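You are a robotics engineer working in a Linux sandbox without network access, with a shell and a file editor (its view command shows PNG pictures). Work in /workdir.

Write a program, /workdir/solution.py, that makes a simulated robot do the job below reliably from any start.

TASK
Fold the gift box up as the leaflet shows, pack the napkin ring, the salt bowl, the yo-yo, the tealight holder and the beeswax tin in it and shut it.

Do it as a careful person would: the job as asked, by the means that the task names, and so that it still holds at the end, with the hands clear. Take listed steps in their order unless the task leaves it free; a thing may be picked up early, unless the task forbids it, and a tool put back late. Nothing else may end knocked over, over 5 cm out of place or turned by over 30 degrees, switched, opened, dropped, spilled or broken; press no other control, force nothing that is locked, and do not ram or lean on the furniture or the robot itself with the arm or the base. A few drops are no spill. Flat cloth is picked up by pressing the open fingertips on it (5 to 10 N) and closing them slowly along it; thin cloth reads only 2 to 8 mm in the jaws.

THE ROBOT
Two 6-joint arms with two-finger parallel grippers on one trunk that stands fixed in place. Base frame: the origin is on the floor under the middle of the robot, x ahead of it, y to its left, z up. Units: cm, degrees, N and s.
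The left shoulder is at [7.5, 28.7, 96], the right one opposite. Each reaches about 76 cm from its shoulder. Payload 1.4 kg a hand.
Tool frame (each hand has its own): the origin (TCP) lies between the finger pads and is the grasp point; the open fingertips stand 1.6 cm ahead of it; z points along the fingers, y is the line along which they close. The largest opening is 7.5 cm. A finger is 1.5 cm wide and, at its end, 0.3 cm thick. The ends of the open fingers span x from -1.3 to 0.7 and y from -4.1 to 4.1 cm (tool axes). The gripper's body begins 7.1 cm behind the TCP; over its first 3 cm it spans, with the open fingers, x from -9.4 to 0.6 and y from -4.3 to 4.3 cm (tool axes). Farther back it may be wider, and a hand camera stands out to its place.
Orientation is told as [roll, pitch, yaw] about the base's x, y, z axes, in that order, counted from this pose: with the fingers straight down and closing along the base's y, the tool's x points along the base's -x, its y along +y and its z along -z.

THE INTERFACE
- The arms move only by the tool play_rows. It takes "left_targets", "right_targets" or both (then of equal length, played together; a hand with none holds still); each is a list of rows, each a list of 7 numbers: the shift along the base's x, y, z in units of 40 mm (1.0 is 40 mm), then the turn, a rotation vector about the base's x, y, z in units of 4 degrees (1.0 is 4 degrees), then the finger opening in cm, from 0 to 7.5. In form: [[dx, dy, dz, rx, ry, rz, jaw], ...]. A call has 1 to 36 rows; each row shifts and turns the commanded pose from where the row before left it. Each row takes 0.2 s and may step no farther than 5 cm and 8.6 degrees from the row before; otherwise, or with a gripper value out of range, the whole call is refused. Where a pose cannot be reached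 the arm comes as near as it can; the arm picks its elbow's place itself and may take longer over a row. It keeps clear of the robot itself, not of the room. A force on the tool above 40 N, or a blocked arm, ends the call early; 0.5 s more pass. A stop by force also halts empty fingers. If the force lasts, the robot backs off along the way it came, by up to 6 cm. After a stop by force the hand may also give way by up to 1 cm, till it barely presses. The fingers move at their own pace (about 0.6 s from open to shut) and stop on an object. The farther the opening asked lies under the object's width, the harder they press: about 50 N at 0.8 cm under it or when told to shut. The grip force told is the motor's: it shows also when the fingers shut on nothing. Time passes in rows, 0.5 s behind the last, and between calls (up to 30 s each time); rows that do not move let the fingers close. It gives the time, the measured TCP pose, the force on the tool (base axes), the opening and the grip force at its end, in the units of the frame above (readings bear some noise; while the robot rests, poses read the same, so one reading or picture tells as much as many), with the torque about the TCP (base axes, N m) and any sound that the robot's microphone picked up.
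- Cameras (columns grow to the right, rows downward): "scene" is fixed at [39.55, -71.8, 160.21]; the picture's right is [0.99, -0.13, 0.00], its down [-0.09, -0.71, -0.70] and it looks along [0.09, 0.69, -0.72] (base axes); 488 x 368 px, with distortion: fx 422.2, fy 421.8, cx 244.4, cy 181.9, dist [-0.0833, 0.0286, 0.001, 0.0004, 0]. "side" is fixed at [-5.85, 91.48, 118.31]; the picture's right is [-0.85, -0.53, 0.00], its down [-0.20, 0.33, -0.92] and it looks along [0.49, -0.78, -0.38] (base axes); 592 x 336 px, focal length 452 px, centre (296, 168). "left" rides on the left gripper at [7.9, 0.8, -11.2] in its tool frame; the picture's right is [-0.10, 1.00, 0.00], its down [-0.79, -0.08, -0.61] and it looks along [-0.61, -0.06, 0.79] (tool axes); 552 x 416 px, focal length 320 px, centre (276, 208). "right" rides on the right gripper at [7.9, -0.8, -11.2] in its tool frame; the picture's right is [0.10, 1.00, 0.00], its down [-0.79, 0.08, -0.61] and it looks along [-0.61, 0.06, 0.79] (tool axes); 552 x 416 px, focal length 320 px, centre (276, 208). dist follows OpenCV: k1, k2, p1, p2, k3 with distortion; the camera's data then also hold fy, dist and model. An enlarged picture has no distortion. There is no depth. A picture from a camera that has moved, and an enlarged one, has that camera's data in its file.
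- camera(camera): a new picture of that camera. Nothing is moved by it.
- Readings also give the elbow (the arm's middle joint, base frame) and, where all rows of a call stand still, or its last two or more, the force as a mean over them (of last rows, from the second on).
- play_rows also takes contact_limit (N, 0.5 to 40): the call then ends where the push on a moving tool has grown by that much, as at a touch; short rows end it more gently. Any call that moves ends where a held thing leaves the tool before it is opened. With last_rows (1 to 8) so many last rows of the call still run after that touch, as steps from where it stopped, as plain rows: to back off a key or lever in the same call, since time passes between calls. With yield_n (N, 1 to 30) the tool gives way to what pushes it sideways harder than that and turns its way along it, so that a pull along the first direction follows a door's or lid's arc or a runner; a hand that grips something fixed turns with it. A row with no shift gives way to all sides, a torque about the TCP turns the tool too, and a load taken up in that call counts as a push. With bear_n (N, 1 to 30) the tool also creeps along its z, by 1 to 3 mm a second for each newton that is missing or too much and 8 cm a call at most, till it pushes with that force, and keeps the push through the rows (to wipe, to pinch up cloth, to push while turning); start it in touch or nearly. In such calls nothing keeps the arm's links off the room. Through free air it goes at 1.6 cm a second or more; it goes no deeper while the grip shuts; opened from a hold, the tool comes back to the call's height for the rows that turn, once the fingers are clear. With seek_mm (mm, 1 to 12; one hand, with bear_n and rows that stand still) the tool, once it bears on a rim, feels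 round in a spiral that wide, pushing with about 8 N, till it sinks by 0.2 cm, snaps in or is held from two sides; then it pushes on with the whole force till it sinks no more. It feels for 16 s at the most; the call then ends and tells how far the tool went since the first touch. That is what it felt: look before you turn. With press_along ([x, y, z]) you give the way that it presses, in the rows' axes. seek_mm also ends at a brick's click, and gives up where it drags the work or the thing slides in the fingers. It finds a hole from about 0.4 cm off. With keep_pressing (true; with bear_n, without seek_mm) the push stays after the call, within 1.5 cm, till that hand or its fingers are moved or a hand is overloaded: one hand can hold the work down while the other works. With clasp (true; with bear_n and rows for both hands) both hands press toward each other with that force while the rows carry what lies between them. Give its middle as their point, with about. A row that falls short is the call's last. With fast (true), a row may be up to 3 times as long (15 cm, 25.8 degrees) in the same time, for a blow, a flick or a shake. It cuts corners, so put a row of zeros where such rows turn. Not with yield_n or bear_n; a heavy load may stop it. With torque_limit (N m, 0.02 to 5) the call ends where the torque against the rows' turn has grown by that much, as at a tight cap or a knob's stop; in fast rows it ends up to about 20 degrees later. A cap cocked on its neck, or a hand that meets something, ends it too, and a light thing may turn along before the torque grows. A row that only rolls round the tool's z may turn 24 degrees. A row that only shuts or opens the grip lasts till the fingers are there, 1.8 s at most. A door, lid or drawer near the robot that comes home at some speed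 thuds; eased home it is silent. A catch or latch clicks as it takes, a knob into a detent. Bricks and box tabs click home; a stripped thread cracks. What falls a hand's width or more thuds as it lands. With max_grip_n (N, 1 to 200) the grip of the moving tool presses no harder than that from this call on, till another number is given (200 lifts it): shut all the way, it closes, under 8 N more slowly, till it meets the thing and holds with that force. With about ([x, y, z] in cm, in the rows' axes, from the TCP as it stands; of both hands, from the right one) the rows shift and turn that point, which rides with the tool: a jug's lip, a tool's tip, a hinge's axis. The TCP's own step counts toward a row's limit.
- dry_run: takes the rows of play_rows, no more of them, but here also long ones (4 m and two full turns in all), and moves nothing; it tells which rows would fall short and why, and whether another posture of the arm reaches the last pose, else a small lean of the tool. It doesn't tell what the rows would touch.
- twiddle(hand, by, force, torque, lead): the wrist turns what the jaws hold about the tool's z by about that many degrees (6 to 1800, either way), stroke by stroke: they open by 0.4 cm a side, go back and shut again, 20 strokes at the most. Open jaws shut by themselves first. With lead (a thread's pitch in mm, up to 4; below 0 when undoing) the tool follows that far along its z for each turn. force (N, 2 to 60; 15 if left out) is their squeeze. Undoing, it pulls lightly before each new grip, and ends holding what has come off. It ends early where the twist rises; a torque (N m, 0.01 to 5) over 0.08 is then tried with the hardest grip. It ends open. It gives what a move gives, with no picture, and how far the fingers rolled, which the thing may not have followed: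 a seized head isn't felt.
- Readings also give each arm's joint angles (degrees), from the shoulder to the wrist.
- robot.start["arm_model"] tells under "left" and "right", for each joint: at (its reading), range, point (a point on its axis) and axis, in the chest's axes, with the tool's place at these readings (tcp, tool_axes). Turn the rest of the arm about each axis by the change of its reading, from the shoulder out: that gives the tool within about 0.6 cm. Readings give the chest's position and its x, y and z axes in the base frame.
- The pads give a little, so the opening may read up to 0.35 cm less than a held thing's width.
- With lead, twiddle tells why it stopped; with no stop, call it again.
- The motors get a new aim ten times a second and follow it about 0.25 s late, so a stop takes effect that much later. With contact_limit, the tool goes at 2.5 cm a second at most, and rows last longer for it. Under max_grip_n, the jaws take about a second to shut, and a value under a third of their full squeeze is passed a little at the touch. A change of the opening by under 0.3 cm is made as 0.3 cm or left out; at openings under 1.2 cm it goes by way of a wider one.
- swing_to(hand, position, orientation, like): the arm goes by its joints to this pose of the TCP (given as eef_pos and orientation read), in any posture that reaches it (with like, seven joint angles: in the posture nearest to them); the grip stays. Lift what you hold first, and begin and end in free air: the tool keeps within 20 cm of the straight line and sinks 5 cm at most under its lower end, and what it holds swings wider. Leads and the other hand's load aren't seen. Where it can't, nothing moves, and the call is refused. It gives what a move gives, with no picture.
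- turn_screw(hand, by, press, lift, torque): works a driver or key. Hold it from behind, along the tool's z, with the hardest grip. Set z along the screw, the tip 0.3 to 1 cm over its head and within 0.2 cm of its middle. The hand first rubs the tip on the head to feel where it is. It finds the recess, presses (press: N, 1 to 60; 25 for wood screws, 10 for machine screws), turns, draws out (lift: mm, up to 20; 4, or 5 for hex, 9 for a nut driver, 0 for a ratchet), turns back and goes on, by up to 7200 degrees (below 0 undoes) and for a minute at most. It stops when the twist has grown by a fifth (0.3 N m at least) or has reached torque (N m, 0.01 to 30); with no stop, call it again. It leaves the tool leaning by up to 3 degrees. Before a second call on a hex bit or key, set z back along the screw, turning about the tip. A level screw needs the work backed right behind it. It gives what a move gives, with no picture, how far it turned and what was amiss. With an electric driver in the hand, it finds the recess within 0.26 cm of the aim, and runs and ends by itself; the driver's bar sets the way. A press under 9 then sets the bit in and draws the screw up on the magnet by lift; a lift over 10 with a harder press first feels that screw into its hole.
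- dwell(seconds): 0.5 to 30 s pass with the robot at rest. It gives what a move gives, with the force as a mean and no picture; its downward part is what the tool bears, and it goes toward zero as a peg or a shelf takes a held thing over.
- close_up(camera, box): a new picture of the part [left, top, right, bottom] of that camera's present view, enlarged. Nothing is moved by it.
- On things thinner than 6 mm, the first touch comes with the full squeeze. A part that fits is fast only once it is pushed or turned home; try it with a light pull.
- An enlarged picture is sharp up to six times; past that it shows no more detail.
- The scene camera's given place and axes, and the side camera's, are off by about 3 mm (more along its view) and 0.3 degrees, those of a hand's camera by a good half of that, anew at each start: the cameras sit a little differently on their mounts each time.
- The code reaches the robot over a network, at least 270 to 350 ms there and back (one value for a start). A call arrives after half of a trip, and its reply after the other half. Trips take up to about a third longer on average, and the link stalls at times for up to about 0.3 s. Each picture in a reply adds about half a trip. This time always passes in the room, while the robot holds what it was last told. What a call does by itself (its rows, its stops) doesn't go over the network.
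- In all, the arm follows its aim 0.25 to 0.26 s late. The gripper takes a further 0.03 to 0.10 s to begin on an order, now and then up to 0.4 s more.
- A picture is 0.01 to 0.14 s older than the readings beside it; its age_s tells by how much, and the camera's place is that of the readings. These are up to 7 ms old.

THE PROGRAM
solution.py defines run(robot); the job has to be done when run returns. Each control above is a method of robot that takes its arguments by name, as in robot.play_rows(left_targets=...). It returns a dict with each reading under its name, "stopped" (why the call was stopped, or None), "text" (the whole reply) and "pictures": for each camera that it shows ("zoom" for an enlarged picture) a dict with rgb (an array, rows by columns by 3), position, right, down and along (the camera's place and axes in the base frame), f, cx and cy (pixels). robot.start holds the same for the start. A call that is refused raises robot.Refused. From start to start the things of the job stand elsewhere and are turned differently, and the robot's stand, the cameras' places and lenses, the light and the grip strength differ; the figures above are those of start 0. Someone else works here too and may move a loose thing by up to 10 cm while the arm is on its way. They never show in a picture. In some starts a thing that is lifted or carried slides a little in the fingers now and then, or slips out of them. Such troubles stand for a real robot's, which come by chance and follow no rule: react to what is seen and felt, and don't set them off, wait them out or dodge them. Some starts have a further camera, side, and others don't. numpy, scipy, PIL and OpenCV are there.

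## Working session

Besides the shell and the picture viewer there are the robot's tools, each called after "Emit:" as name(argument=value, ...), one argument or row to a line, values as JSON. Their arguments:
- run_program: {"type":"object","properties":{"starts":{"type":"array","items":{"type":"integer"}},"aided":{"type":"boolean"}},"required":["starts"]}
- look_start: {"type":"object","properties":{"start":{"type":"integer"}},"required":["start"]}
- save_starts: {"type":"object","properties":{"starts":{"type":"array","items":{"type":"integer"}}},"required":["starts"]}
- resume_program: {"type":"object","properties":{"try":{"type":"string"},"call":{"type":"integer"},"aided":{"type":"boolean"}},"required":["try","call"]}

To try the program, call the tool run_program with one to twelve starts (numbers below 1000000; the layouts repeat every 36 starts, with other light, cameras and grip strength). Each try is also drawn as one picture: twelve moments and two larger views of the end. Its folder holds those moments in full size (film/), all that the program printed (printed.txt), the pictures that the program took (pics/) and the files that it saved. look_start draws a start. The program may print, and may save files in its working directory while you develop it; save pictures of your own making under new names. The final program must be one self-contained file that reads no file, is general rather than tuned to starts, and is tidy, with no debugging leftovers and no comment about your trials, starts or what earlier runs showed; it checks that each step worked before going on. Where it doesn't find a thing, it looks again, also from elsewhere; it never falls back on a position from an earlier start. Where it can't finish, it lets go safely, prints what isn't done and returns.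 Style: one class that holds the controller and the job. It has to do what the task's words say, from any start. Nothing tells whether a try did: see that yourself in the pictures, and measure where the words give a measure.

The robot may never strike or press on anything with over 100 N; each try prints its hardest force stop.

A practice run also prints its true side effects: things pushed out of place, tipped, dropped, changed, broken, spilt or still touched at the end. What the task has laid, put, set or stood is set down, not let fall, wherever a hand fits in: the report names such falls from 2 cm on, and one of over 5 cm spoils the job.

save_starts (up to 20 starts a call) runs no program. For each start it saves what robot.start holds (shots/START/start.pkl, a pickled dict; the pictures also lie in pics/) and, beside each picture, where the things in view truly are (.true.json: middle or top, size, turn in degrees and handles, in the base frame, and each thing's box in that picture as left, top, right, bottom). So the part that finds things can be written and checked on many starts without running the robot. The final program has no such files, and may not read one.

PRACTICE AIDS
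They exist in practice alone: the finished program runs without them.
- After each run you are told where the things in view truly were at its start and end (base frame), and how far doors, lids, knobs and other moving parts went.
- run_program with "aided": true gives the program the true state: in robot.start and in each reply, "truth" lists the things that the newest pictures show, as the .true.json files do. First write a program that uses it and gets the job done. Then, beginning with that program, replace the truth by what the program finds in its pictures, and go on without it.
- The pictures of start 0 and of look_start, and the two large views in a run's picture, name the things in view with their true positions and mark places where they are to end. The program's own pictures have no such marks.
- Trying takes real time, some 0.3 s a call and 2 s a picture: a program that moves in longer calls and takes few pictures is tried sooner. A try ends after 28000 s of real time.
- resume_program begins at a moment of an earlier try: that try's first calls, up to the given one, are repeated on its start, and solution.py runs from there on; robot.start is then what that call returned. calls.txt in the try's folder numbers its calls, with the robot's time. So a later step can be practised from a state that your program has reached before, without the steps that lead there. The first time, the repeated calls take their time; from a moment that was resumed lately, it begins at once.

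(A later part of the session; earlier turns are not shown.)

```bash
cd /workdir && cat src/2_pictures.py; cat mk2.py; cat dev/g2.py; cat lg.sh
```

```text
# ---------------------------------------------------------------------------------- pictures
# A view is a dict: rgb, the camera's pose and lens, clear (pixels that no arm hides) and card
# (how card-like each pixel is, 0 to 1).

CELL = 0.5                                   # the table is mapped on a grid of this pitch
GRID = np.stack(np.meshgrid(np.arange(0, 95, CELL), np.arange(-65, 95, CELL), indexing='ij'), -1)
ON_TABLE = (3, 3, 0.1, 0.2, 0.2, 8)          # how far the pose of a box that lies flat may be off
HAND_LENS = dict(rgb=np.zeros((416, 552)), f=320, centre=(276, 208))


def pixels(view, points):
    """Where points, given in the camera's own axes, lie in its picture."""
    return points[..., :2] / np.maximum(points[..., 2:], 1) * view['f'] + view['centre']


def sample(image, uv):
    return cv2.remap(image, uv.astype(np.float32), None, cv2.INTER_LINEAR)


def from_above(view, image, height=0.0):
    """An image laid onto the grid at this height over the table, and which cells it shows."""
    points = apply(inv(view['pose']), np.insert(GRID, 2, TABLE + height, -1))
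    uv = pixels(view, points)
    shown = (sample(view['clear'], uv) > 0.99) & (points[..., 2] > 1)
    return sample(image.astype(np.float32), uv), shown


def draw(view, solids):
    """The silhouette of convex solids, each given by its corners in the camera's axes."""
    mask = np.zeros(view['rgb'].shape[:2], np.uint8)
    for corners in solids:
        hull = cv2.convexHull(np.round(pixels(view, corners) * 16).astype(np.int32))
        cv2.fillConvexPoly(mask, hull, 1, cv2.LINE_8, 4)
    return mask


def draw_box(view, poses):
    corners = apply((inv(view['pose']) @ poses)[CORNER_PANEL], CORNERS)
    return draw(view, [corners[CORNER_PANEL == k] for k in range(len(PANELS))])


def grown(mask, radius):
    disc = cv2.getStructuringElement(cv2.MORPH_ELLIPSE, (2 * radius + 1,) * 2)
    return cv2.dilate(mask.astype(np.uint8), disc) > 0


def climb(score, x, steps, scales):
    """Pattern search: step each parameter up and down, ever more finely, while the score grows."""
    best = score(x)
    for scale in scales:
        better = True
        while better:
            better = False
            for i, way in itertools.product(np.flatnonzero(steps), (1, -1)):
                trial = x.copy()
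                trial[i] += way * scale * steps[i]
                value = score(trial)
                if value > best:
                    best, x, better = value, trial, True
    return x


def match_outline(view, poses, reach):
    """Looks across the model's outline for the card's true edge, up to reach pixels away.

    Gives the edge points for which one was found (panel, place on the panel, normal in the picture,
    place found in the picture) and the panels of all that were looked for.
    """
    to_camera = (inv(view['pose']) @ poses)[EDGE_PANEL]
    low, high = EDGES[:, :3], EDGES[:, :3] + (0, 0, THICKNESS)
    uv_low, uv_high, ahead = (pixels(view, apply(to_camera, p))
                              for p in (low, high, low + 0.01 * EDGES[:, 3:]))
    normal = unit(ahead - uv_low) @ ((0, 1), (-1, 0))
    normal = np.vstack([normal, -normal])
    both = np.tile(np.arange(len(EDGES)), 2)
    upper = ((uv_high - uv_low)[both] * normal).sum(1, keepdims=True) > 0
    local, uv = np.where(upper, high[both], low[both]), np.where(upper, uv_high[both], uv_low[both])

    def across(image, steps):
        return sample(image, uv[:, None] + np.asarray(steps)[:, None] * normal[:, None])

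    covered = across(draw_box(view, poses).astype(np.float32), (-3, 2, 4, 7))
    outer = ((covered[:, 0] > 0.5) & (covered[:, 1:].max(1) < 0.3)
             & (across(view['clear'], (-reach - 2, 0, reach + 2)).min(1) > 0.99))
    steps = np.arange(-reach - 2.5, reach + 2.6, 0.5)
    colour, card = across(view['rgb'], steps), across(view['card'], steps)
    slope = norm(colour[:, 2:-6] - colour[:, 6:-2])
    fall, steps = card[:, :-8] - card[:, 8:], steps[4:-4]
    k = 1 + np.argmax((slope * fall * (1 - 0.4 * abs(steps) / reach))[:, 1:-1], 1)
    rows = np.arange(len(k))
    a, b, c = (slope[rows, k + i] for i in (-1, 0, 1))
    shift = steps[k] + 0.5 * np.clip(0.5 * (a - c) / np.minimum(a - 2 * b + c, -1e-6), -1, 1)
    found = outer & (fall[rows, k] > 0.3)
    panels = EDGE_PANEL[both]
    return [v[found] for v in (panels, local, normal, uv + shift[:, None] * normal)], panels[outer]


def fit_box(views, box, folds, spread, free=()):
    """Fits the box's pose and the free folds to the card seen in the views.

    spread tells how far the pose may be off (shifts and turns); free maps a fold to its possible
    range. Gives the pose and its weights, the folds, the share of the outline that fits, and the
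    panels whose outline doesn't.
    """
    free = dict(free)
    x = np.r_[np.zeros(6), [folds.get(name, 0) for name in free]]
    spread = np.r_[spread, np.full(len(free), 30)]
    weights = [(view['card'] - 0.5) * view['clear'] for view in views]
    start = x.copy()

    def model(x):
        return box @ nudge(x) @ panel_poses({**folds, **dict(zip(free, x[6:]))})

    def cover(x):
        poses = model(x)
        inside = sum(w[draw_box(view, poses) > 0].sum() for view, w in zip(views, weights))
        return inside - 10 * np.sum(((x - start) / spread) ** 2)

    def misfit(x):
        poses, gaps = model(x), []
        for view, (panel, local, normal, uv) in zip(views, matches):
            points = apply((inv(view['pose']) @ poses)[panel], local)
            gaps.append(((pixels(view, points) - uv) * normal).sum(1))
        return np.r_[np.concatenate(gaps), (x - start) / spread * reach]

    steps = np.r_[1, 1, 0, 0, 0, 2.5, np.full(len(free), 5)]
    x = climb(cover, x, steps * (np.arange(len(x)) < 6), (2, 1, 0.5))
    for i, (least, most) in enumerate(free.values(), 6):
        x = max((np.r_[x[:i], a, x[i + 1:]] for a in np.arange(least, most + 1, 5)), key=cover)
    x = climb(cover, x, steps, (1, 0.5, 0.25))
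    for reach in (10, 6, 3, 2):
        matches, sought = zip(*(match_outline(view, model(x), reach) for view in views))
        result = least_squares(misfit, x, loss='cauchy', f_scale=reach / 4, x_scale='jac', max_nfev=15)
        x = result.x
    fitting = np.concatenate([match[0] for match in matches])[abs(result.fun[:-len(x)]) < 1.2]
    fitting, sought = (np.bincount(v, minlength=len(PANELS)) for v in (fitting, np.concatenate(sought)))
    return SimpleNamespace(
        box=box @ nudge(x), folds=dict(zip(free, x[6:])), cover=cover(x),
        share=fitting.sum() / max(sought.sum(), 60),
        weight=np.linalg.cholesky((result.jac.T @ result.jac)[:6, :6] / max(fitting.sum(), 100)).T,
        amiss=[name for name, k in INDEX.items() if k and sought[k] > 3 * fitting[k] + 9])


def table_and_card(view):
    """The colours of the table and of the card, from a view that shows both."""
    colours, shown = from_above(view, view['rgb'])
    colours = colours[shown & (abs(GRID - (42, 12)) < (13, 43)).all(-1)]
    if len(colours) < 500:
        return None
    table = np.median(colours[colours[:, 0] <= np.percentile(colours[:, 0], 30)], 0)
    warmth = colours[:, 0] - colours[:, 2] * table[0] / table[2]
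    card = np.median(colours[warmth >= np.percentile(warmth, 90)], 0)
    for _ in range(3):
        darker = norm(colours - table) < norm(colours - card)
        if darker.all() or not darker.any():
            return None
        table, card = np.median(colours[darker], 0), np.median(colours[~darker], 0)
    return (table, card) if card[0] - card[2] * table[0] / table[2] > 15 else None


def search_box(views, folds):
    """The place and turn on the table at which the box's plan best matches the card in the views."""
    plans = [from_above(view, view['card'] - 0.5, THICKNESS) for view in views]
    evidence = sum(card * shown for card, shown in plans) / np.maximum(sum(s for _, s in plans), 1)
    evidence = np.pad(cv2.blur(evidence.astype(np.float32), (3, 3))[::2, ::2], 42)
    corners, found = apply(panel_poses(folds)[CORNER_PANEL], CORNERS), []
    for yaw in range(-180, 180, 3):
        cells = np.round(((corners @ rz(yaw).T)[:, 1::-1] / (2 * CELL) + 42) * 16).astype(np.int32)
        plan = np.zeros((85, 85), np.uint8)
        for k in range(len(PANELS)):
            cv2.fillConvexPoly(plan, cv2.convexHull(cells[CORNER_PANEL == k]), 1, cv2.LINE_8, 4)
        pattern = (2.0 * plan - grown(plan, 4)).astype(np.float32)
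        _, score, _, (j, i) = cv2.minMaxLoc(cv2.matchTemplate(evidence, pattern, cv2.TM_CCORR))
        found.append((score, *GRID[2 * i, 2 * j], yaw))
    return on_table(*max(found)[1:])


def not_table(view):
    """For each pixel, 0 to 1: how surely it is warmer or brighter than the table."""
    brightness = (view['rgb'][..., 0] - view['table'][0]) / (view['tan'][0] - view['table'][0])
    return np.maximum(view['card'], np.clip(4 * brightness - 2.1, 0, 1))


def spot_things(view, ignored):
    """The places and looks of gift-sized things that stand on the table, outside ignored pixels."""
    things, shown = from_above(view, not_table(view) * ~ignored, 1.4)
    colours = from_above(view, view['rgb'], 1.4)[0]
    things = (things > 0.5) & shown
    green = np.diff(np.log((colours + 1) / view['table']), 2)[..., 0] < -0.2
    gaps = ndimage.label(~things)[0]
    depth = CELL * ndimage.distance_transform_edt(things | (np.bincount(gaps.ravel())[gaps] < 50))
    depth = ndimage.gaussian_filter(depth, 0.8) * (abs(GRID - (46, 5)) < (32, 60)).all(-1)
    found = []
    for i, j in np.argwhere((depth == ndimage.maximum_filter(depth, 11)) & (abs(depth - 2.4) < 1)):
        away = norm(GRID - GRID[i, j])
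        around = (abs(away - 5) < 0.7) & shown
        if shown[away < 3.6].all() and around.any() and (things | green)[around].mean() < 0.35:
            colour = np.log(colours[things & (away < 2.6)].mean(0) / view['table'])
            area = np.sum(things & (away < 4.2)) * CELL**2
            found.append((GRID[i, j], np.r_[-np.diff(colour), colour[1], area]))
    return found


def fit_gift(view, ignored, name, near):
    """The pose of a gift that stands near this place, from its silhouette."""
    weight = (not_table(view) - 0.5) * view['clear'] * ~ignored

    def cover(x):
        return weight[draw(view, [apply(inv(view['pose']) @ on_table(*x), GIFTS[name]['hull'])]) > 0].sum()

    square = 'square' in GIFTS[name]
    x = max((np.r_[near, yaw] for yaw in range(0, 90, 10 if square else 90)), key=cover)
    return on_table(*climb(cover, x, np.array((1, 1, 12 * square)), (0.5, 0.2, 0.07)))

"""mk2.py EXPERIMENT [RUN CALL]: builds solution.py from src/, the harness and an experiment; 'final' builds the real one."""
import sys,glob,pickle,zlib,base64
src=''.join(open(f).read() for f in sorted(glob.glob('/workdir/src/[1-9]*.py')))
if sys.argv[1]!='final':
    st=''
    if len(sys.argv)>2:
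        f=glob.glob('/workdir/runs/%s*/state_%s.pkl'%(sys.argv[2],sys.argv[3]))[0]; st=base64.b64encode(zlib.compress(pickle.dumps(pickle.load(open(f,'rb'))[0]))).decode(); src+='\nSTATE_FILE=%r\n'%f
    src+='\nSTATE=%r\n'%st+open('/workdir/dev/harness.py').read()+open('/workdir/dev/%s.py'%sys.argv[1]).read()
open('/workdir/solution.py','w').write(src); compile(src,'solution.py','exec')
def experiment(robot):
    s=Dev(robot); done=getattr(s,'stepno',None) or {2:3,3:4,4:6,5:10,6:11,7:12,8:14,9:15,10:16,11:17}.get(getattr(s,'done',0),0)
    side=lambda g,*a:['LS' if g<0 else 'RS']; fw=lambda *a:['FW','WT','IW']
    traced(s,'stroke',side,slice(-2,None)); traced(s,'crease_side',side,slice(-5,-3)); traced(s,'slide_box',lambda *a:['LS','RS'],slice(1,2)); traced(s,'draw_nearer',lambda:[],slice(0))
    traced(s,'fold_ear',lambda g,e:['LR'[g>0]+'FB'[e>0]+'E','LR'[g>0]+'S'],slice(5,7)); traced(s,'raise_front',fw,slice(-3,None)); traced(s,'roll_front',fw); traced(s,'sink_tabs',fw); traced(s,'fold_back',lambda:['BW'],slice(-4,-1))
    traced(s,'fold_wing',lambda g:['LR'[g>0]+'W'],slice(-5,-2)); traced(s,'fold_flap',lambda:['FL'],slice(-4,-2)); traced(s,'crease_lid',lambda:['BW','LID'],slice(-4,-2)); traced(s,'shut',lambda:['BW','LID','FL'],slice(-6,None))
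    traced(s,'transfer',lambda *a:[],slice(-4,-1))
    for s.stepno,st in list(enumerate(s.steps(),1))[done:]:
        if not s.attempt(*st): say('GAVE UP',st[0]); return
        if s.stepno==1: say('cal',len(s.mis),s.mis.max().round(1),s.boxerr())
        if s.stepno in (2,17): say('gifts',s.gifterr(),'depth',s.depth())
        s.save(st[0])
    say('DONE',' '.join('%s=%.0f'%x for x in s.robot.ang.items()))
#!/bin/bash
# lg.sh [regex] [lines]: logs of all starts of the last run
cd /workdir; n=$(ls runs | tail -1 | cut -c1-3); for d in runs/${R:-$n}_*${S}; do echo "## $d $(tail -1 $d/calls.txt | cut -c1-30)"; grep -E "${1:-.}" $d/log.txt | cut -c1-${W:-200} | tail -${2:-60}; done; date +%H:%M
```

```bash
cd /workdir && cat dev/harness.py && cat mock2.py && cat dev/sub.py dev/load.py
```

```text
import pickle, time, traceback, base64, zlib
np.set_printoptions(precision=2, suppress=True, linewidth=250)
LOG = open('log.txt', 'w')
import builtins
def say(*a): builtins.print(*a, file=LOG, flush=True)
import sys
print = lambda *a: say('PRINT', *a, [f.name for f in traceback.extract_tb(sys.exc_info()[2]) if f.name not in ('g','mb','move','move_both','attempt','play')][-4:], [f.line[:60] for f in traceback.extract_tb(sys.exc_info()[2]) if 'self.move(' in f.line or 'self.travel(' in f.line][:1])
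TRUE = {'left front ear':'LFE','right front ear':'RFE','left back ear':'LBE','right back ear':'RBE','left side':'LS','right side':'RS','front wall':'FW','wall top':'WT','inner wall':'IW','back wall':'BW','lid':'LID','left lid wing':'LW','right lid wing':'RW','lid flap':'FL'}
MINE = {**TRUE, 'front':'FW','top':'WT','inner':'IW','back':'BW','left wing':'LW','right wing':'RW','flap':'FL'}
def boxpose(truth):
    d = {t['name']: t for t in truth}; c = np.array(d['gift box']['centre'])
    ref = {'left side':(-9.15,0),'right side':(9.15,0),'front wall':(0,-9.65),'back wall':(0,9.65)}
    A = [(0,0)]; B = [c[:2]]
    for k, v in ref.items():
        if 'gift box '+k in d: A.append(v); B.append(d['gift box '+k]['pivot'][:2])
    A = np.array(A)@[1,1j]; B = np.array(B)@[1,1j]
    y = np.angle(np.sum((B-B.mean())*np.conj(A-A.mean()))) if len(A) > 2 else np.radians(d['gift box']['yaw']); o = B.mean()-A.mean()*np.exp(1j*y)
    return on_table(o.real, o.imag, np.degrees(y))
class Spy:
    def __init__(s, robot): s.r = robot; s.start = robot.start; s.Refused = robot.Refused; s.n = 0; s.true = {}; s.ang = {}; s.last = robot.start; s.note()
    def note(s):
        s.fresh = set()
        for t in s.last.get('truth') or []:
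            s.true[t['name']] = t
            if 'now' in t and t['name'][9:] in TRUE: s.ang[TRUE[t['name'][9:]]] = t['now']; s.fresh.add(TRUE[t['name'][9:]])
    def __getattr__(s, a):
        def call(**k):
            s.n += 1; r = s.last = getattr(s.r, a)(**k); s.note()
            if a == 'swing_to': say('   > resync', k['hand'])
            for l in r.get('text', '').splitlines():
                if not l.startswith(('left_','right_','time_s','chest','truth','left joints','right joints','stops so far','taken')): say('   >', s.n, l[:130])
            return r
        return call
class Dev(GiftBoxJob):
    def __init__(s, robot):
        super().__init__(Spy(robot))
        if STATE:
            d = pickle.loads(zlib.decompress(base64.b64decode(STATE))); s.robot.n = d.pop('calls'); s.__dict__.update(d)
    def save(s, tag):
        d = {k: v for k, v in s.__dict__.items() if k not in ('robot', 'reply') and not callable(v)}
        pickle.dump(({**d, 'calls': s.robot.n}, {k: v for k, v in s.reply.items() if k != 'pictures'}), open(f'state_{s.robot.n}.pkl', 'wb'))
        say('==', tag, 'call', s.robot.n, 't', round(s.reply['time_s']), 'cpu', round(time.process_time()))
    def make_view(s, camera, picture):
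        v = super().make_view(camera, picture)
        pickle.dump({**{k: x for k, x in v.items() if k not in ('rgb', 'card')}, 'raw': cv2.imencode('.png', picture['rgb'])[1], 'clear': np.packbits(v['clear'] > 0), 'box': s.box, 'folds': dict(s.folds), 'gifts': dict(s.gifts), 'truth': s.robot.last.get('truth')}, open(f'view_{s.robot.n:03d}.pkl', 'wb'))
        return v
    def solve_errors(s, *a):
        s.mis = super().solve_errors(*a); return s.mis
    def measure(s, view, box, free):
        SHARE[0] = ''; ok = super().measure(view, box, free)
        say(' look', s.robot.n, view['camera'][0], SHARE[0][:-1], '(%.1f,%.1f,%.0f)' % (*s.box[:2, 3], yaw_of(s.box)), s.boxerr(), ' '.join('%s=%.0f/%.0f' % (MINE[n], s.folds.get(n, 0), s.robot.ang.get(MINE[n], np.nan)) for n in free))
        return ok
    def boxerr(s):
        try: e = offset(inv(boxpose(s.robot.last['truth']))@s.box); return 'err%.1f,%.1f,%.1f' % (e[0], e[1], e[5])
        except Exception: return ''
    def gifterr(s):
        return ' '.join('%s:%.1f,%.1f' % (n[:4], *(p[:2, 3]-s.robot.true[n]['centre'][:2])) + (',%.0f' % ((yaw_of(p)-s.robot.true[n]['yaw']+45) % 90-45) if n[0] == 't' else '') for n, p in s.gifts.items() if n in s.robot.true)
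    def state(s, tag='', *hs, only=None):
        out = []; Fi = inv(s.frame)
        for h in hs:
            M = s.place_of(h); k = s.aim[h]
            out.append(f"{h[0]}{apply(Fi@M, s.tip_point(k['tip'], s.opening(h))).round(1)} dR{(Fi[:3,:3]@to_vector(M[:3,:3]@k['pose'][:3,:3].T)).round().astype(int)} w{s.opening(h)} g{s.reply[h+'_gripper_force']:.0f} F{(Fi[:3,:3]@s.reply[h+'_contact_force']).round().astype(int)}")
        say(tag, s.boxerr(), ' '.join('%s=%.0f' % (k, a) for k, a in sorted(s.robot.ang.items()) if abs(a) > 1.5 and k in s.robot.fresh and (not only or k in only)), *out)
def traced(s,name,only,part=slice(-4,None),watch=True):
    f=getattr(s,name)
    def g(*a,**k):
        m=s.move_both; tr=[]
        def mb(paths,**o):
            m(paths,**o); h=list(paths)[0]; tr.append('/'.join('%.0f'%s.robot.ang[n] if n in s.robot.fresh else '?' for n in only(*a))+'w%.1f'%s.opening(h)+'F%.0f'%norm(np.array(s.reply[h+'_contact_force'])))
        if watch: s.move_both=mb
        try: return f(*a,**k)
        finally:
            s.__dict__.pop('move_both',None); say(name,*[x for x in a if np.size(x)==1],*k.values(),' '.join(tr[part]))
    g.__name__=name
    setattr(s,name,g)
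SHARE = ['']
_fit_box = fit_box
def fit_box(*a, **k):
    r = _fit_box(*a, **k); SHARE[0] += '%.2f%s ' % (r.share, ''.join('!' + MINE.get(n, n) for n in r.amiss)); return r
def run(robot):
    try: experiment(robot)
    except Exception as e: say('Error', repr(e)[:150], [(f.name, f.lineno) for f in traceback.extract_tb(e.__traceback__)][2:][-7:])
"""Kinematic stand-in with flat-shaded pictures: mock2.py START"""
import sys,os,json,glob,pickle,time
os.makedirs('/tmp/mock',exist_ok=True); os.chdir('/tmp/mock')
exec(compile(open('/workdir/solution.py').read(),'/workdir/solution.py','exec'))
JOB=[]; _init=GiftBoxJob.__init__
def init(s,r): JOB[:]=[s]; _init(s,r)
GiftBoxJob.__init__=init
_stroke=GiftBoxJob.stroke
def stroke(s,g,*a,**k):
    _stroke(s,g,*a,**k); s.folds[FLANK[g]+' side']+=20; s.box=s.box@pose(p=(-g*0.7,0,0))
GiftBoxJob.stroke=stroke
class Mock:
    class Refused(Exception): pass
    def __init__(s,n):
        s.start=pickle.load(open(f'/workdir/shots/{n}/start.pkl','rb')); d={t['name']:t for f in glob.glob(f'/workdir/shots/{n}/pics/*.true.json') for t in json.load(open(f))['things']}
        s.start['truth']=list(d.values()); s.box=boxpose(s.start['truth']); s.gifts={k:on_table(*d[k]['centre'][:2],d[k]['yaw']) for k in GIFTS}
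        if 'STATE_FILE' in globals(): s.start.update(pickle.load(open(STATE_FILE,'rb'))[1])
        s.st=dict(s.start,text='',stopped=None); s.n=0; s.moved=False; s.foot=float(os.environ.get('FOOT',max(55,s.box[0,3]+24)))
    def out(s): s.n+=1; s.st['time_s']+=0.9; return dict(s.st)
    def get(s,h): return pose(Rotation.from_euler('xyz',s.st[h+'_orientation'],degrees=True).as_matrix()@FINGERS_DOWN,s.st[h+'_eef_pos'])
    def swing_to(s,hand,position,orientation,like=None): s.st[hand+'_eef_pos']=position; s.st[hand+'_orientation']=orientation; return s.out()
    def play_rows(s,**k):
        s.moved=True
        for h in HANDS:
            Ms=[]
            for r in k.get(h+'_targets',[]):
                r=np.array(r); assert norm(r[:3])<=1.25 and norm(r[3:6])<=2.15 and 0<=r[6]<=7.5,r
                M=s.get(h); s.st[h+'_eef_pos']=(M[:3,3]+r[:3]*4).tolist(); s.st[h+'_orientation']=Rotation.from_matrix(from_vector(r[3:6]*4)@M[:3,:3]@FINGERS_DOWN).as_euler('xyz',degrees=True).tolist()
                s.st[h+'_gripper_width']=max(.2,JOB[0].aim[h]['width']); s.st['heard']='click'; Ms.append(s.get(h)); s.st['time_s']+=0.2
            if Ms:
                q,m=joints(h,np.array(Ms)); g=JOB[0].clearance(h,q,s.st[h+'_gripper_width'],JOB[0].backdrop).min(0)
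                if m.min()<1 or (g<(1,-9,0.8,1.5)).any(): say('TIGHT',h,'joint %.1f'%m.min(),q[m.argmin()].round(),'body/table/leaflet/arm',g.round(1),[f.name for f in traceback.extract_stack()[3:-4]][-4:])
        return s.out()
    def camera(s,camera):
        if not s.moved and 'STATE_FILE' not in globals(): return s.out()
        j=JOB[0]; p=dict(s.start['pictures'][camera]); v=dict(rgb=p['rgb'],f=p['f'],centre=np.array((p['cx'],p['cy']))-.5,pose=true_camera(camera,joints(camera,s.get(camera))[0],j.error[camera] if j.bare is not None else USUAL_ERROR+ERROR_SPREAD*np.cos(np.arange(22)*2.1)))
        box,gifts=(j.box,j.gifts) if j.bare is not None else (s.box,s.gifts); tan=np.array(j.colours[camera][1] if camera in j.colours else (170,135,90.))
        im=np.zeros_like(p['rgb']); im[:]=j.colours[camera][0] if camera in j.colours else (70,65,62); im[draw(v,[apply(inv(v['pose']),[(x,y,74) for x in (s.foot,s.foot+20) for y in (y0,y0+5)]) for y0 in range(0,45,5) if apply(inv(v['pose']),(s.foot,y0,74))[2]>22])>0]=220
        im[draw_box(v,box@panel_poses(j.folds))>0]=tan
        for n,M in gifts.items(): t=GIFTS[n]['looks']; im[draw(v,[apply(inv(v['pose'])@M,GIFTS[n]['hull'])])>0]=np.minimum(255,np.array(j.colours[camera][0] if camera in j.colours else (70,65,62))*np.exp(np.array([t[0],0,-t[1]])+t[2]+.1))
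        p['rgb']=im; return {**s.out(),'pictures':{camera:p}}
    def __getattr__(s,a): return lambda **k: s.out()
for n in sys.argv[1:]:
    m=Mock(int(n)); run(m); say('mock',n,'calls',m.n,'time',round(m.st['time_s']))
os.system('cut -c1-200 log.txt | grep -E "%s" | tail -%s'%(os.environ.get('G','.'),os.environ.get('N',25)))
def sub(p,a,b):
    p='/workdir/src/'+[f for f in __import__('os').listdir('/workdir/src') if f.startswith(str(p))][0] if isinstance(p,int) else p
    s=open(p).read(); assert s.count(a)>=1,(p,a); open(p,'w').write(s.replace(a,b))
def redef(n,name,text):
    """replaces a method or function"""
    import re,glob
    p=glob.glob(f'/workdir/src/{n}_*.py')[0]; s=open(p).read()
    m=re.search(r'^( *)def %s\(.*?(?=^\1(?:def |@|# ---|[A-Za-z])|^[A-Za-z#]|\Z)'%name,s,re.S|re.M) if False else None
    L=s.split('\n'); i=next(k for k,l in enumerate(L) if l.lstrip().startswith(f'def {name}(')); ind=len(L[i])-len(L[i].lstrip()); j=i+1
    while j<len(L) and (not L[j].strip() or len(L[j])-len(L[j].lstrip())>ind): j+=1
    while not L[j-1].strip(): j-=1
    open(p,'w').write('\n'.join(L[:i]+(text.strip('\n').split('\n') if text else [])+L[j+(not text):]))
import pickle,json,glob,time,sys
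exec(''.join(open(f).read() for f in sorted(glob.glob('/workdir/src/[1-8]*.py'))))
np.set_printoptions(precision=2,suppress=True,linewidth=200)
class Saved:
    Refused=KeyError
    def __init__(s,n): s.start=pickle.load(open(f'/workdir/shots/{n%36}/start.pkl','rb'))
    def camera(s,camera): return s.start
def truth(n): return {t['name']:t for f in glob.glob(f'/workdir/shots/{n%36}/pics/*.true.json') for t in json.load(open(f))['things']}
def show(ims,cols):
    ims=[np.clip(i,0,255).astype(np.uint8) for i in ims]; ims+=[ims[0]*0]*(-len(ims)%cols)
    cv2.imwrite('/workdir/pics/m.png',np.vstack([np.hstack(ims[i:i+cols]) for i in range(0,len(ims),cols)])[...,::-1])
NAMES=('napkin ring','salt bowl','yo-yo','tealight holder','beeswax tin')

_h=open('/workdir/dev/harness.py').read(); exec(_h[_h.index('TRUE ='):_h.index('class Spy')])
def loadview(f):
    v=pickle.load(open(f,'rb')); raw=cv2.imdecode(v['raw'],1); v['raw']=raw; v['rgb']=cv2.GaussianBlur(raw.astype(np.float32),(0,0),0.7)
    v['clear']=np.unpackbits(v['clear'])[:raw.shape[0]*raw.shape[1]].reshape(raw.shape[:2]).astype(np.float32)
    if 'tan' in v:
        w=np.array((1,0,-v['table'][0]/v['table'][2]),np.float32); v['card']=np.clip(2.5*(v['rgb']@w)/(v['tan']@w)-0.4,0,1)
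    return v
def views(run,*ns): return [loadview(f) for f in sorted(glob.glob(f'/workdir/runs/{run}/view_*.pkl')) if not ns or int(f[-7:-4]) in ns]
def job(run,call,n=0):
    d,r=pickle.load(open(glob.glob(f'/workdir/runs/{run}/state_{call}.pkl')[0],'rb')); s=GiftBoxJob(Saved(n)); s.__dict__.update(d); s.reply=r; return s
```

```bash
cd /workdir && W=170 ./lg.sh . 70
```

```text
## runs/089_start1 253 767.0 s camera
cal 22 0.8 err-0.4,0.1,0.4
== finding the blank call 53 t 119 cpu 8
gifts napk:-0.4,0.2 teal:-0.3,0.2,1 salt:-0.6,0.3 yo-y:-0.6,0.7 bees:-0.2,0.3 depth 68.5
== finding the gifts call 76 t 160 cpu 10
transfer right napkin ring 0.6 w4.3F1 w4.3F5 w4.3F1
transfer right tealight holder 0.6 w5.4F1 w5.4F2 w5.4F0
transfer right salt bowl 0.6 w5.1F1 w5.1F1 w5.1F1
transfer right yo-yo 0.6 w7.5F1 w0.0F1 w0.0F1
transfer right yo-yo 0.6 w5.0F2 w5.0F3 w5.0F1
transfer right beeswax tin 0.6 w4.9F2 w4.9F5 w4.9F1
== making room call 130 t 301 cpu 13
 look 132 l 1.00 (41.2,17.9,4) err-0.4,0.1,0.5 LS=-0/0 RS=-1/0
stroke 1 left 1 0 30 14 8w0.0F17 8w7.5F1
 look 140 l 1.00 (41.5,18.2,4) err-0.4,0.3,0.5 RS=8/8
stroke 1 left 1 0 46 11 9w0.0F17 9w7.5F1
 look 147 l 1.00 (41.2,18.2,4) err-0.4,0.3,0.6 RS=9/9
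stroke 1 left 1 0 46 11 9w0.0F17 9w7.5F2
 look 154 l 1.00 (40.9,18.3,4) err-0.3,0.3,0.6 RS=10/9
stroke 1 left 1 0 46 11 13w0.0F15 13w7.5F1
 look 161 l 1.00 (40.3,18.3,4) err-0.4,0.3,0.6 RS=14/13
   > 166 stopped in row 2 (left hand): the force on the tool passed its limit at 40 N (the readings are from after the stop); the commanded
stroke 1 left 1 0 46 11 13w6.2F15 14w0.0F14
PRINT Trouble in raising the sides: stopped in row 2 (left hand): the force on the tool passed its limit at 40 N (the readings are from after the stop) ['raise_sides', 's
   > resync left
 look 170 l 0.94 (38.9,18.4,3) err-0.4,0.1,0.3 LS=-0/0 RS=43/14
stroke -1 left 1 0 30 14 3w0.0F14 3w7.5F0
 look 177 l 0.96 (38.3,17.9,3) err-0.5,-0.1,0.3 LS=-2/3
stroke -1 left 1 0 30 18 18w0.0F15 18w7.5F2
 look 184 l 0.76 (38.3,18.0,3) err-0.4,0.2,0.2 LS=3/18
   > 188 stopped in row 10 (left hand): the force on the tool passed its limit at 40 N (the readings are from after the stop); the commande
stroke -1 left 1 0 30 11 18w7.5F18 18w6.7F19
PRINT Trouble in raising the sides: stopped in row 10 (left hand): the force on the tool passed its limit at 40 N (the readings are from after the stop) ['raise_sides', '
 look 191 l 0.98 (38.7,18.1,3) err-0.4,0.1,0.3 LS=26/28 RS=14/14
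stroke -1 left 1 3 46 11 134w0.3F15 73w7.5F2
 look 198 l 0.96 (38.5,17.9,3) err-0.5,0.0,0.2 LS=75/73
stroke 1 left 1 0 46 11 62w4.4F22 33w7.5F3
   > resync left
 look 206 l 0.95 (38.4,18.3,3) err-0.4,0.4,0.4 RS=30/33
== raising the sides call 206 t 552 cpu 19
 look 211 l 0.97 (38.9,7.4,0) err-0.5,-0.1,0.3 LS=76/73
slide_box 82/33w0.2F1
 look 223 l 0.78!LFE (39.0,7.4,0) err-0.5,-0.1,0.5 LS=85/85
crease_side -1 73w7.1F1
== creasing the left side call 223 t 632 cpu 20
   > 225 right hand out of reach, approached as far as the arm can: row 24 (row 24: the arm can't take that pose from this posture; short b
crease_side 1 
PRINT Trouble in creasing the right side: the right hand falls short ['crease_side', 'travel'] ["self.travel('right', Key(R=facing('right'), at=np.add(start,"]
   > resync right
 look 236 l 0.85 (35.7,10.0,-14) err-0.5,-0.1,0.2 RS=13/13
crease_side 1 3w3.8F9 13w3.9F1
PRINT Trouble in creasing the right side: the right side sinks back ['crease_side'] []
 look 243 r 0.15!IW!FL!LS!LBE!RS!RFE!RBE 0.75 (39.1,8.1,-0) err-0.1,0.5,0.3 LS=79/82
slide_box 85/13w7.0F2
 look 253 l 0.78 (38.8,7.6,-0) err-0.4,0.0,0.2 RS=14/13
crease_side 1 ?w7.3F0 13w7.0F2
PRINT Trouble in creasing the right side: the right side sinks back ['crease_side'] []
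GAVE UP creasing the right side
## runs/089_start10 118 273.8 s camera
cal 22 0.9 err-0.6,-0.0,-0.0
== finding the blank call 52 t 118 cpu 8
gifts napk:-0.8,-0.6 teal:-0.8,-0.5,-1 salt:-0.8,-0.6 yo-y:-0.7,-0.2 bees:-0.9,-0.1 depth 73.5
== finding the gifts call 79 t 174 cpu 10
transfer right napkin ring 0.6 w4.3F2 w4.3F6 w4.3F1
transfer right yo-yo 0.6 w5.1F1 w5.1F1 w5.1F3
transfer right beeswax tin 0.6 w4.9F1 w4.9F3 w4.9F1
== making room call 107 t 255 cpu 12
 look 109 l 1.00 (49.1,26.4,26) err-0.7,0.0,-0.0 LS=1/0 RS=-0/0
stroke 1 left 1 -3 30 14 0w5.7F0
PRINT Trouble in raising the sides: the left hand can't reach ['raise_sides', 'stroke', 'travel', 'target'] ['self.travel(hand, Key(R=upright(flip, -3), at=(inside, along
 look 112 l 1.00 (49.1,26.4,26) err-0.7,-0.0,0.1 LS=0/0 RS=-0/0
stroke 1 left 1 -3 30 14 
PRINT Trouble in raising the sides: the left hand can't reach ['raise_sides', 'stroke', 'travel', 'target'] ['self.travel(hand, Key(R=upright(flip, -3), at=(inside, along
 look 114 l 1.00 (49.1,26.3,26) err-0.7,-0.1,-0.1 LS=0/0 RS=-0/0
stroke 1 left 1 -3 30 14 
PRINT Trouble in raising the sides: the left hand can't reach ['raise_sides', 'stroke', 'travel', 'target'] ['self.travel(hand, Key(R=upright(flip, -3), at=(inside, along
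 look 116 l 1.00 (49.1,26.3,26) err-0.8,-0.1,-0.1 LS=0/0 RS=-0/0
stroke 1 left 1 -3 30 14 
PRINT Trouble in raising the sides: the left hand can't reach ['raise_sides', 'stroke', 'travel', 'target'] ['self.travel(hand, Key(R=upright(flip, -3), at=(inside, along
 look 118 l 1.00 (49.2,26.3,26) err-0.7,-0.1,-0.1 LS=1/0 RS=-0/0
stroke 1 left 1 -3 30 14 
PRINT Trouble in raising the sides: the left hand can't reach ['raise_sides', 'stroke', 'travel', 'target'] ['self.travel(hand, Key(R=upright(flip, -3), at=(inside, along
GAVE UP raising the sides
## runs/089_start20 125 311.1 s camera
cal 22 0.9 err-0.3,0.1,-0.0
== finding the blank call 54 t 120 cpu 9
gifts napk:-0.2,0.2 teal:-0.1,0.3,1 salt:-0.5,0.3 yo-y:-0.1,0.2 bees:-0.5,0.2 depth 78.5
== finding the gifts call 82 t 179 cpu 11
transfer right napkin ring 0.6 w4.4F1 w4.4F3 w4.4F1
transfer right beeswax tin 0.6 w4.9F1 w4.9F2 w4.9F1
== making room call 101 t 232 cpu 12
 look 103 l 0.92 (48.6,21.7,3) err-0.4,0.1,-0.1 LS=1/0 RS=59/0
stroke -1 left 1 0 30 14 11w0.0F14 11w7.5F1
 look 111 l 0.95 (47.9,21.4,3) err-0.3,-0.0,-0.2 LS=13/11
stroke -1 left 1 0 30 11 41w4.5F17 23w7.5F1
 look 118 l 0.97 (48.8,21.6,3) err-0.3,0.1,-0.1 LS=24/23
stroke -1 left 1 0 30 11 56w4.2F16 32w7.5F4
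 look 125 l 0.88 (49.9,21.7,4) err-0.3,0.0,-0.1 LS=34/32
== raising the sides call 125 t 311 cpu 14
slide_box 
crease_side -1 
PRINT Trouble in creasing the left side: the left hand can't reach ['crease_side', 'slide_box', 'travel'] ['self.travel(hand, Key(R=R, at=at + (-1, 0, 6), tip=(0, 0), w']
slide_box 
crease_side -1 
PRINT Trouble in creasing the left side: the left hand can't reach ['crease_side', 'slide_box', 'travel'] ['self.travel(hand, Key(R=R, at=at + (-1, 0, 6), tip=(0, 0), w']
slide_box 
crease_side -1 
PRINT Trouble in creasing the left side: the left hand can't reach ['crease_side', 'slide_box', 'travel'] ['self.travel(hand, Key(R=R, at=at + (-1, 0, 6), tip=(0, 0), w']
GAVE UP creasing the left side
## runs/089_start23 234 691.2 s play_rows
cal 22 1.0 err-0.5,-0.3,-0.0
== finding the blank call 54 t 123 cpu 8
gifts napk:-0.8,0.3 teal:-0.7,0.5,-1 salt:-0.7,0.3 yo-y:-0.7,0.0 bees:-0.8,-0.1 depth 54.0
== finding the gifts call 90 t 201 cpu 11
transfer right napkin ring 0.6 w4.5F1 w4.5F5 w4.5F1
transfer right tealight holder 0.6 w5.4F1 w5.4F5 w5.4F5
transfer right salt bowl 0.6 w5.1F2 w5.1F2 w5.1F1
transfer right yo-yo 0.6 w5.1F1 w5.1F6 w5.1F2
transfer right beeswax tin 0.6 w4.9F0 w4.9F2 w4.9F1
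== making room call 135 t 316 cpu 13
 look 137 l 0.98 (31.6,37.0,-7) err-0.4,-0.4,-0.2 LS=-0/0 RS=0/0
stroke 1 left 1 0 30 14 4w0.0F17 4w7.5F1
 look 145 l 1.00 (32.2,36.9,-7) err-0.6,-0.4,-0.1 RS=5/4
stroke 1 left 1 0 30 18 16w0.0F15 16w7.5F1
 look 152 l 1.00 (32.2,36.9,-7) err-0.5,-0.4,-0.2 RS=17/16
stroke 1 left 1 0 46 11 56w4.4F17 29w7.5F1
 look 159 l 1.00 (31.2,37.2,-7) err-0.5,-0.4,-0.1 RS=31/29
stroke 1 left 1 0 46 11 82w3.8F15 45w7.5F3
 look 166 l 1.00 (30.5,37.5,-7) err-0.5,-0.4,-0.1 RS=48/45
 look 171 l 1.00 (35.4,14.1,8) err-0.6,-0.2,-0.2 RS=48/45
slide_box 0/79w0.2F4
stroke -1 left 1 -6 30 11 0w0.0F14 0w7.5F1
 look 178 l 1.00 (34.8,13.8,7) err-0.6,-0.2,-0.2 LS=1/0
 look 184 l 1.00 (35.3,13.4,7) err-0.6,-0.2,-0.1 RS=48/45
slide_box ?/79w0.3F2
stroke -1 left 1 -6 30 14 7w0.0F16 7w7.5F2
 look 191 l 0.99 (34.8,13.3,7) err-0.6,-0.1,-0.2 LS=8/7
 look 197 l 1.00 (35.6,13.4,8) err-0.6,-0.2,-0.4 RS=48/45
slide_box ?/79w0.3F3
stroke -1 left 1 -6 46 11 9w0.0F14 9w7.5F2
 look 204 l 0.99 (35.3,13.4,8) err-0.6,-0.2,-0.1 LS=10/9
stroke -1 left 1 -6 46 11 54w4.4F18 28w7.5F1
 look 211 l 0.99 (35.9,13.6,9) err-0.6,-0.1,-0.1 LS=30/28
== raising the sides call 211 t 590 cpu 19
 look 216 l 0.99 (33.1,8.3,-2) err-0.4,-0.3,-0.1 RS=51/48
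slide_box 28/72w1.0F5
   > 218 right hand out of reach, approached as far as the arm can: row 17 (row 17: the arm would meet the robot's body; short by 2.1 cm an
crease_side -1 28w7.1F1
PRINT Trouble in creasing the left side: the right hand falls short ['crease_side', 'travel'] ["self.travel('right', Key(R=facing('right'), at=np.add(start,"]
 look 224 l 1.00 (32.7,7.6,-2) err-0.5,-0.2,-0.4 RS=51/48
slide_box 27/48w7.0F2
   > 226 right hand out of reach, approached as far as the arm can: row 17 (row 17: the arm would meet the robot's body; short by 2.7 cm an
crease_side -1 ?w5.7F1 27w7.0F2
PRINT Trouble in creasing the left side: the right hand falls short ['crease_side', 'travel'] ["self.travel('right', Key(R=facing('right'), at=np.add(start,"]
 look 232 l 1.00 (32.7,7.5,-1) err-0.5,-0.3,-0.4 RS=51/48
slide_box 27/48w7.0F2
   > 234 right hand out of reach, approached as far as the arm can: row 17 (row 17: the arm would meet the robot's body; short by 2.8 cm an
crease_side -1 ?w5.7F1 27w7.0F2
PRINT Trouble in creasing the left side: the right hand falls short ['crease_side', 'travel'] ["self.travel('right', Key(R=facing('right'), at=np.add(start,"]
GAVE UP creasing the left side
## runs/089_start28 443 1494.0 s play_rows
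 look 198 l 0.90 (38.9,6.6,1) err-0.9,0.5,0.8 RS=38/35
crease_side 1 35w7.0F1
PRINT Trouble in creasing the right side: the right side sinks back ['crease_side'] []
 look 210 l 0.89 (39.0,6.7,0) err-0.8,0.5,0.9 RS=84/81
crease_side 1 138w4.0F11 81w3.9F5
== creasing the right side call 210 t 658 cpu 21
 look 223 r 0.86 (39.0,6.5,0) err-0.9,0.4,0.9 
fold_ear -1 -1 153/85w0.0F1 89/85w0.0F3
== folding the left front ear call 223 t 718 cpu 21
 look 236 l 0.92 (39.0,6.5,0) err-0.8,0.5,0.8 
fold_ear -1 1 152/84w0.0F1 89/84w0.0F1
== folding the left back ear call 236 t 780 cpu 22
 look 249 r 0.89 (38.9,6.5,0) err-0.9,0.4,0.8 
fold_ear 1 -1 158/84w0.0F3 93/84w0.0F1
== folding the right front ear call 249 t 837 cpu 23
 look 262 l 0.92 (38.8,6.5,0) err-0.9,0.5,0.7 
fold_ear 1 1 156/84w0.0F2 91/84w0.0F1
== folding the right back ear call 262 t 896 cpu 23
 look 266 r 0.75 (38.7,6.8,0) err-1.0,0.8,0.7 
raise_front 2/0/0w0.0F1 25/8/7w0.2F17 91/21/10w5.9F8
roll_front 91/87/22w3.1F20 91/91/21w1.9F17 91/92/22w1.7F17 91/99/30w1.3F17
sink_tabs 91/99/31w1.3F20 91/99/32w1.3F33 88/97/51w3.0F4
PRINT Trouble in folding the front wall: the front wall is not in the jaws ['fold_front', 'grip_front'] []
 look 289 r 0.95 (39.0,7.2,1) err-0.9,0.5,0.6 
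sink_tabs 90/72/108w0.8F7 90/72/108w0.8F22 90/77/102w3.0F1
   > 297 heard: click, click
 look 301 r 1.00 (38.9,7.4,0) err-0.9,0.6,0.4 
== folding the front wall call 301 t 1026 cpu 27
 look 304 l 0.83 (38.8,7.3,1) err-0.9,0.5,0.5 
 look 312 l 0.75 (38.0,7.0,-1) err-0.9,0.5,1.3 BW=33/34
fold_back 91w0.2F16 34w0.2F11 34w3.2F1
== folding the back wall call 312 t 1077 cpu 28
 look 316 r 0.86 (38.1,7.0,-2) err-0.8,0.4,1.0 
 look 323 l 0.95 (38.0,0.8,36) err-0.3,0.5,0.8 BW=31/34 LW=2/1
 look 331 l 0.80!FL (38.0,1.0,36) err-0.1,0.5,-0.3 BW=32/34 LW=81/82
   > 334 stopped in row 9 (left hand): the held thing left the tool; the commanded pose is now the measured one
 look 340 l 0.87 (38.3,1.0,35) err-0.1,0.5,0.9 BW=30/34 LW=91/94
fold_wing -1 119w4.3F1 157w1.9F1 94w7.5F3
== folding the left wing call 340 t 1182 cpu 31
 look 346 l 0.78!LW 0.83 (36.8,-0.9,36) err-0.8,1.5,1.5 BW=29/34 RW=1/0
 look 354 l 0.78!LW 0.82!LW (36.5,-0.8,37) err-0.7,1.5,1.4 BW=31/34 RW=82/81
   > 357 stopped in row 9 (left hand): the held thing left the tool; the commanded pose is now the measured one
 look 363 l 0.86!LW 0.86 (36.6,-1.0,37) err-0.7,1.5,0.9 BW=30/34 RW=94/95
fold_wing 1 117w4.5F3 159w1.7F1 95w7.5F4
== folding the right wing call 363 t 1266 cpu 33
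 look 368 l 0.93 (39.9,0.3,7) err-0.8,0.3,1.0 BW=30/34 FL=-5/-5
 look 376 l 0.93 (39.9,0.4,7) err-0.8,0.4,0.6 BW=31/34 FL=69/69
fold_flap 118w0.2F2 69w2.5F2
== folding the flap call 376 t 1313 cpu 35
crease_lid ?/21w0.0F3 ?/8w0.0F1
== creasing the lid call 385 t 1353 cpu 35
 look 387 r 0.73 (40.4,-0.1,15) err-0.8,0.7,0.3 
transfer right napkin ring 0.6 w4.4F1 w4.3F2 w4.3F2
   > 403 stopped in row 5 (right hand): the held thing left the tool; the commanded pose is now the measured one
transfer right tealight holder 0.6 w7.5F0 w5.4F1 w4.1F2
transfer right tealight holder 0.6 w5.4F1 w5.4F2 w5.4F1
transfer right salt bowl 0.6 w5.0F3 w5.0F2 w5.0F1
transfer right yo-yo 0.6 w5.1F2 w5.1F2 w5.1F4
transfer right beeswax tin 0.6 
PRINT Trouble in packing the gifts: the right hand can't reach ['pack', 'transfer', 'travel'] ['self.travel(hand, ready)']
 look 436 r 0.93 (40.7,-0.2,16) err-0.7,0.5,0.6 
transfer right beeswax tin 0.6 
PRINT Trouble in packing the gifts: the right hand can't reach ['pack', 'transfer', 'travel'] ['self.travel(hand, ready)']
 look 439 r 0.92 (40.8,-0.4,15) err-0.6,0.3,0.2 
transfer right beeswax tin 0.6 
PRINT Trouble in packing the gifts: the right hand can't reach ['pack', 'transfer', 'travel'] ['self.travel(hand, ready)']
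 look 442 r 0.95 (40.8,-0.4,15) err-0.6,0.4,0.2 
transfer right beeswax tin 0.6 
PRINT Trouble in packing the gifts: the right hand can't reach ['pack', 'transfer', 'travel'] ['self.travel(hand, ready)']
GAVE UP packing the gifts
## runs/089_start5 458 1485.7 s play_rows
 look 223 l 0.99 (36.4,13.7,6) err-0.1,-0.4,-0.3 LS=18/17
stroke -1 left 1 -6 46 11 66w4.3F15 34w7.5F2
 look 230 l 1.00 (37.1,14.0,7) err-0.1,-0.4,-0.1 LS=36/34
== raising the sides call 230 t 579 cpu 26
 look 235 l 0.95 (38.7,7.8,-0) err-0.1,-0.4,-0.1 RS=78/75
slide_box 34/82w0.2F3
 look 246 l 0.75 (38.8,8.1,0) err-0.0,-0.2,0.1 LS=84/84
crease_side -1 34w7.1F1
== creasing the left side call 246 t 651 cpu 27
 look 257 l 0.87 (38.8,7.9,-0) err-0.0,-0.4,-0.1 RS=83/81
crease_side 1 137w4.0F9 81w4.0F1
== creasing the right side call 257 t 707 cpu 28
 look 270 r 0.89 (38.6,8.0,-0) err-0.2,-0.2,0.1 
fold_ear -1 -1 149/84w0.0F2 88/84w0.0F3
== folding the left front ear call 270 t 769 cpu 29
 look 283 l 0.95 (38.7,7.9,-0) err0.0,-0.4,-0.1 
fold_ear -1 1 152/84w0.0F2 89/84w0.0F2
== folding the left back ear call 283 t 831 cpu 29
 look 296 r 0.91 (38.4,8.0,-0) err-0.2,-0.3,-0.0 
fold_ear 1 -1 154/84w0.0F2 91/84w0.0F1
== folding the right front ear call 296 t 892 cpu 30
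 look 309 l 0.98 (38.3,7.8,-0) err-0.1,-0.4,-0.1 
fold_ear 1 1 153/83w0.0F2 90/83w0.0F1
== folding the right back ear call 309 t 952 cpu 31
 look 313 r 0.94 (38.2,8.2,-0) err-0.2,-0.1,0.0 
raise_front 2/0/0w0.0F2 25/8/7w0.2F15 91/28/12w5.9F8
roll_front 90/97/55w3.2F5 89/94/66w2.5F1 89/80/87w1.9F1 90/72/109w0.9F1
sink_tabs 90/72/108w0.8F4 90/72/108w0.8F20 90/73/106w3.1F2
sink_tabs 90/75/106w0.9F5 90/75/106w0.9F23 90/75/104w3.0F2
   > 339 heard: click, click
 look 343 r 1.00 (38.0,8.1,0) err-0.2,-0.3,0.1 
== folding the front wall call 343 t 1068 cpu 33
 look 346 l 0.90 (38.1,8.0,0) err-0.1,-0.4,0.1 
 look 354 l 0.78 (37.7,8.1,0) err0.1,-0.3,0.5 BW=32/33
fold_back 91w0.2F20 34w0.2F10 33w3.2F1
== folding the back wall call 354 t 1120 cpu 34
 look 358 r 0.90 (37.5,8.1,-0) err-0.1,-0.3,0.2 
 look 365 l 0.95 (38.2,0.9,36) err-0.1,-0.6,-0.0 BW=31/33 LW=2/1
 look 373 l 0.87 (38.2,1.1,37) err-0.0,-0.4,0.8 BW=29/33 LW=80/82
   > 377 stopped in row 8 (left hand): the held thing left the tool; the commanded pose is now the measured one
 look 384 l 0.90 (38.2,1.1,35) err-0.2,-0.4,-0.4 BW=29/33 LW=94/94
fold_wing -1 126w4.0F1 158w1.8F1 94w7.5F3
== folding the left wing call 384 t 1244 cpu 37
 look 389 l 0.86 (37.5,-1.1,36) err-0.3,0.2,0.3 BW=29/33 RW=0/0
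 look 397 l 0.76 (37.6,-1.5,36) err-0.2,-0.4,-0.0 BW=28/33 RW=82/83
   > 400 stopped in row 6 (left hand): the held thing left the tool; the commanded pose is now the measured one
 look 406 l 0.72 (37.7,-1.6,37) err-0.2,-0.4,-0.1 BW=25/33 RW=93/94
fold_wing 1 124w4.0F4 158w1.7F2 94w7.5F3
== folding the right wing call 406 t 1323 cpu 39
 look 411 l 0.95 (40.2,0.3,7) err-0.1,-0.5,-0.0 BW=29/33 FL=-6/-5
 look 419 l 0.92 (40.3,0.4,7) err-0.0,-0.5,0.4 BW=30/33 FL=66/69
fold_flap 119w0.2F2 69w2.5F3
== folding the flap call 419 t 1370 cpu 41
crease_lid ?/21w0.0F3 ?/8w0.0F2
== creasing the lid call 428 t 1412 cpu 41
 look 430 r 0.69 (40.9,0.2,15) err-0.1,-0.2,-0.1 
transfer right napkin ring 0.6 w4.5F1 w4.5F0 w4.5F3
transfer right tealight holder 0.6 w5.4F1 w5.4F3 w5.4F1
transfer right salt bowl 0.6 
PRINT Trouble in packing the gifts: the right hand can't reach ['pack', 'transfer', 'travel', 'target'] ['self.travel(hand, ready)']
 look 451 r 0.91 (41.0,0.3,15) err0.1,-0.2,0.2 
transfer right salt bowl 0.6 
PRINT Trouble in packing the gifts: the right hand can't reach ['pack', 'transfer', 'travel', 'target'] ['self.travel(hand, ready)']
 look 454 r 0.91 (40.8,0.4,15) err-0.1,-0.0,0.5 
transfer right salt bowl 0.6 
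PRINT Trouble in packing the gifts: the right hand can't reach ['pack', 'transfer', 'travel', 'target'] ['self.travel(hand, ready)']
 look 457 r 0.92 (40.8,0.4,15) err-0.1,0.0,0.6 
transfer right salt bowl 0.6 
PRINT Trouble in packing the gifts: the right hand can't reach ['pack', 'transfer', 'travel', 'target'] ['self.travel(hand, ready)']
GAVE UP packing the gifts
18:58
```

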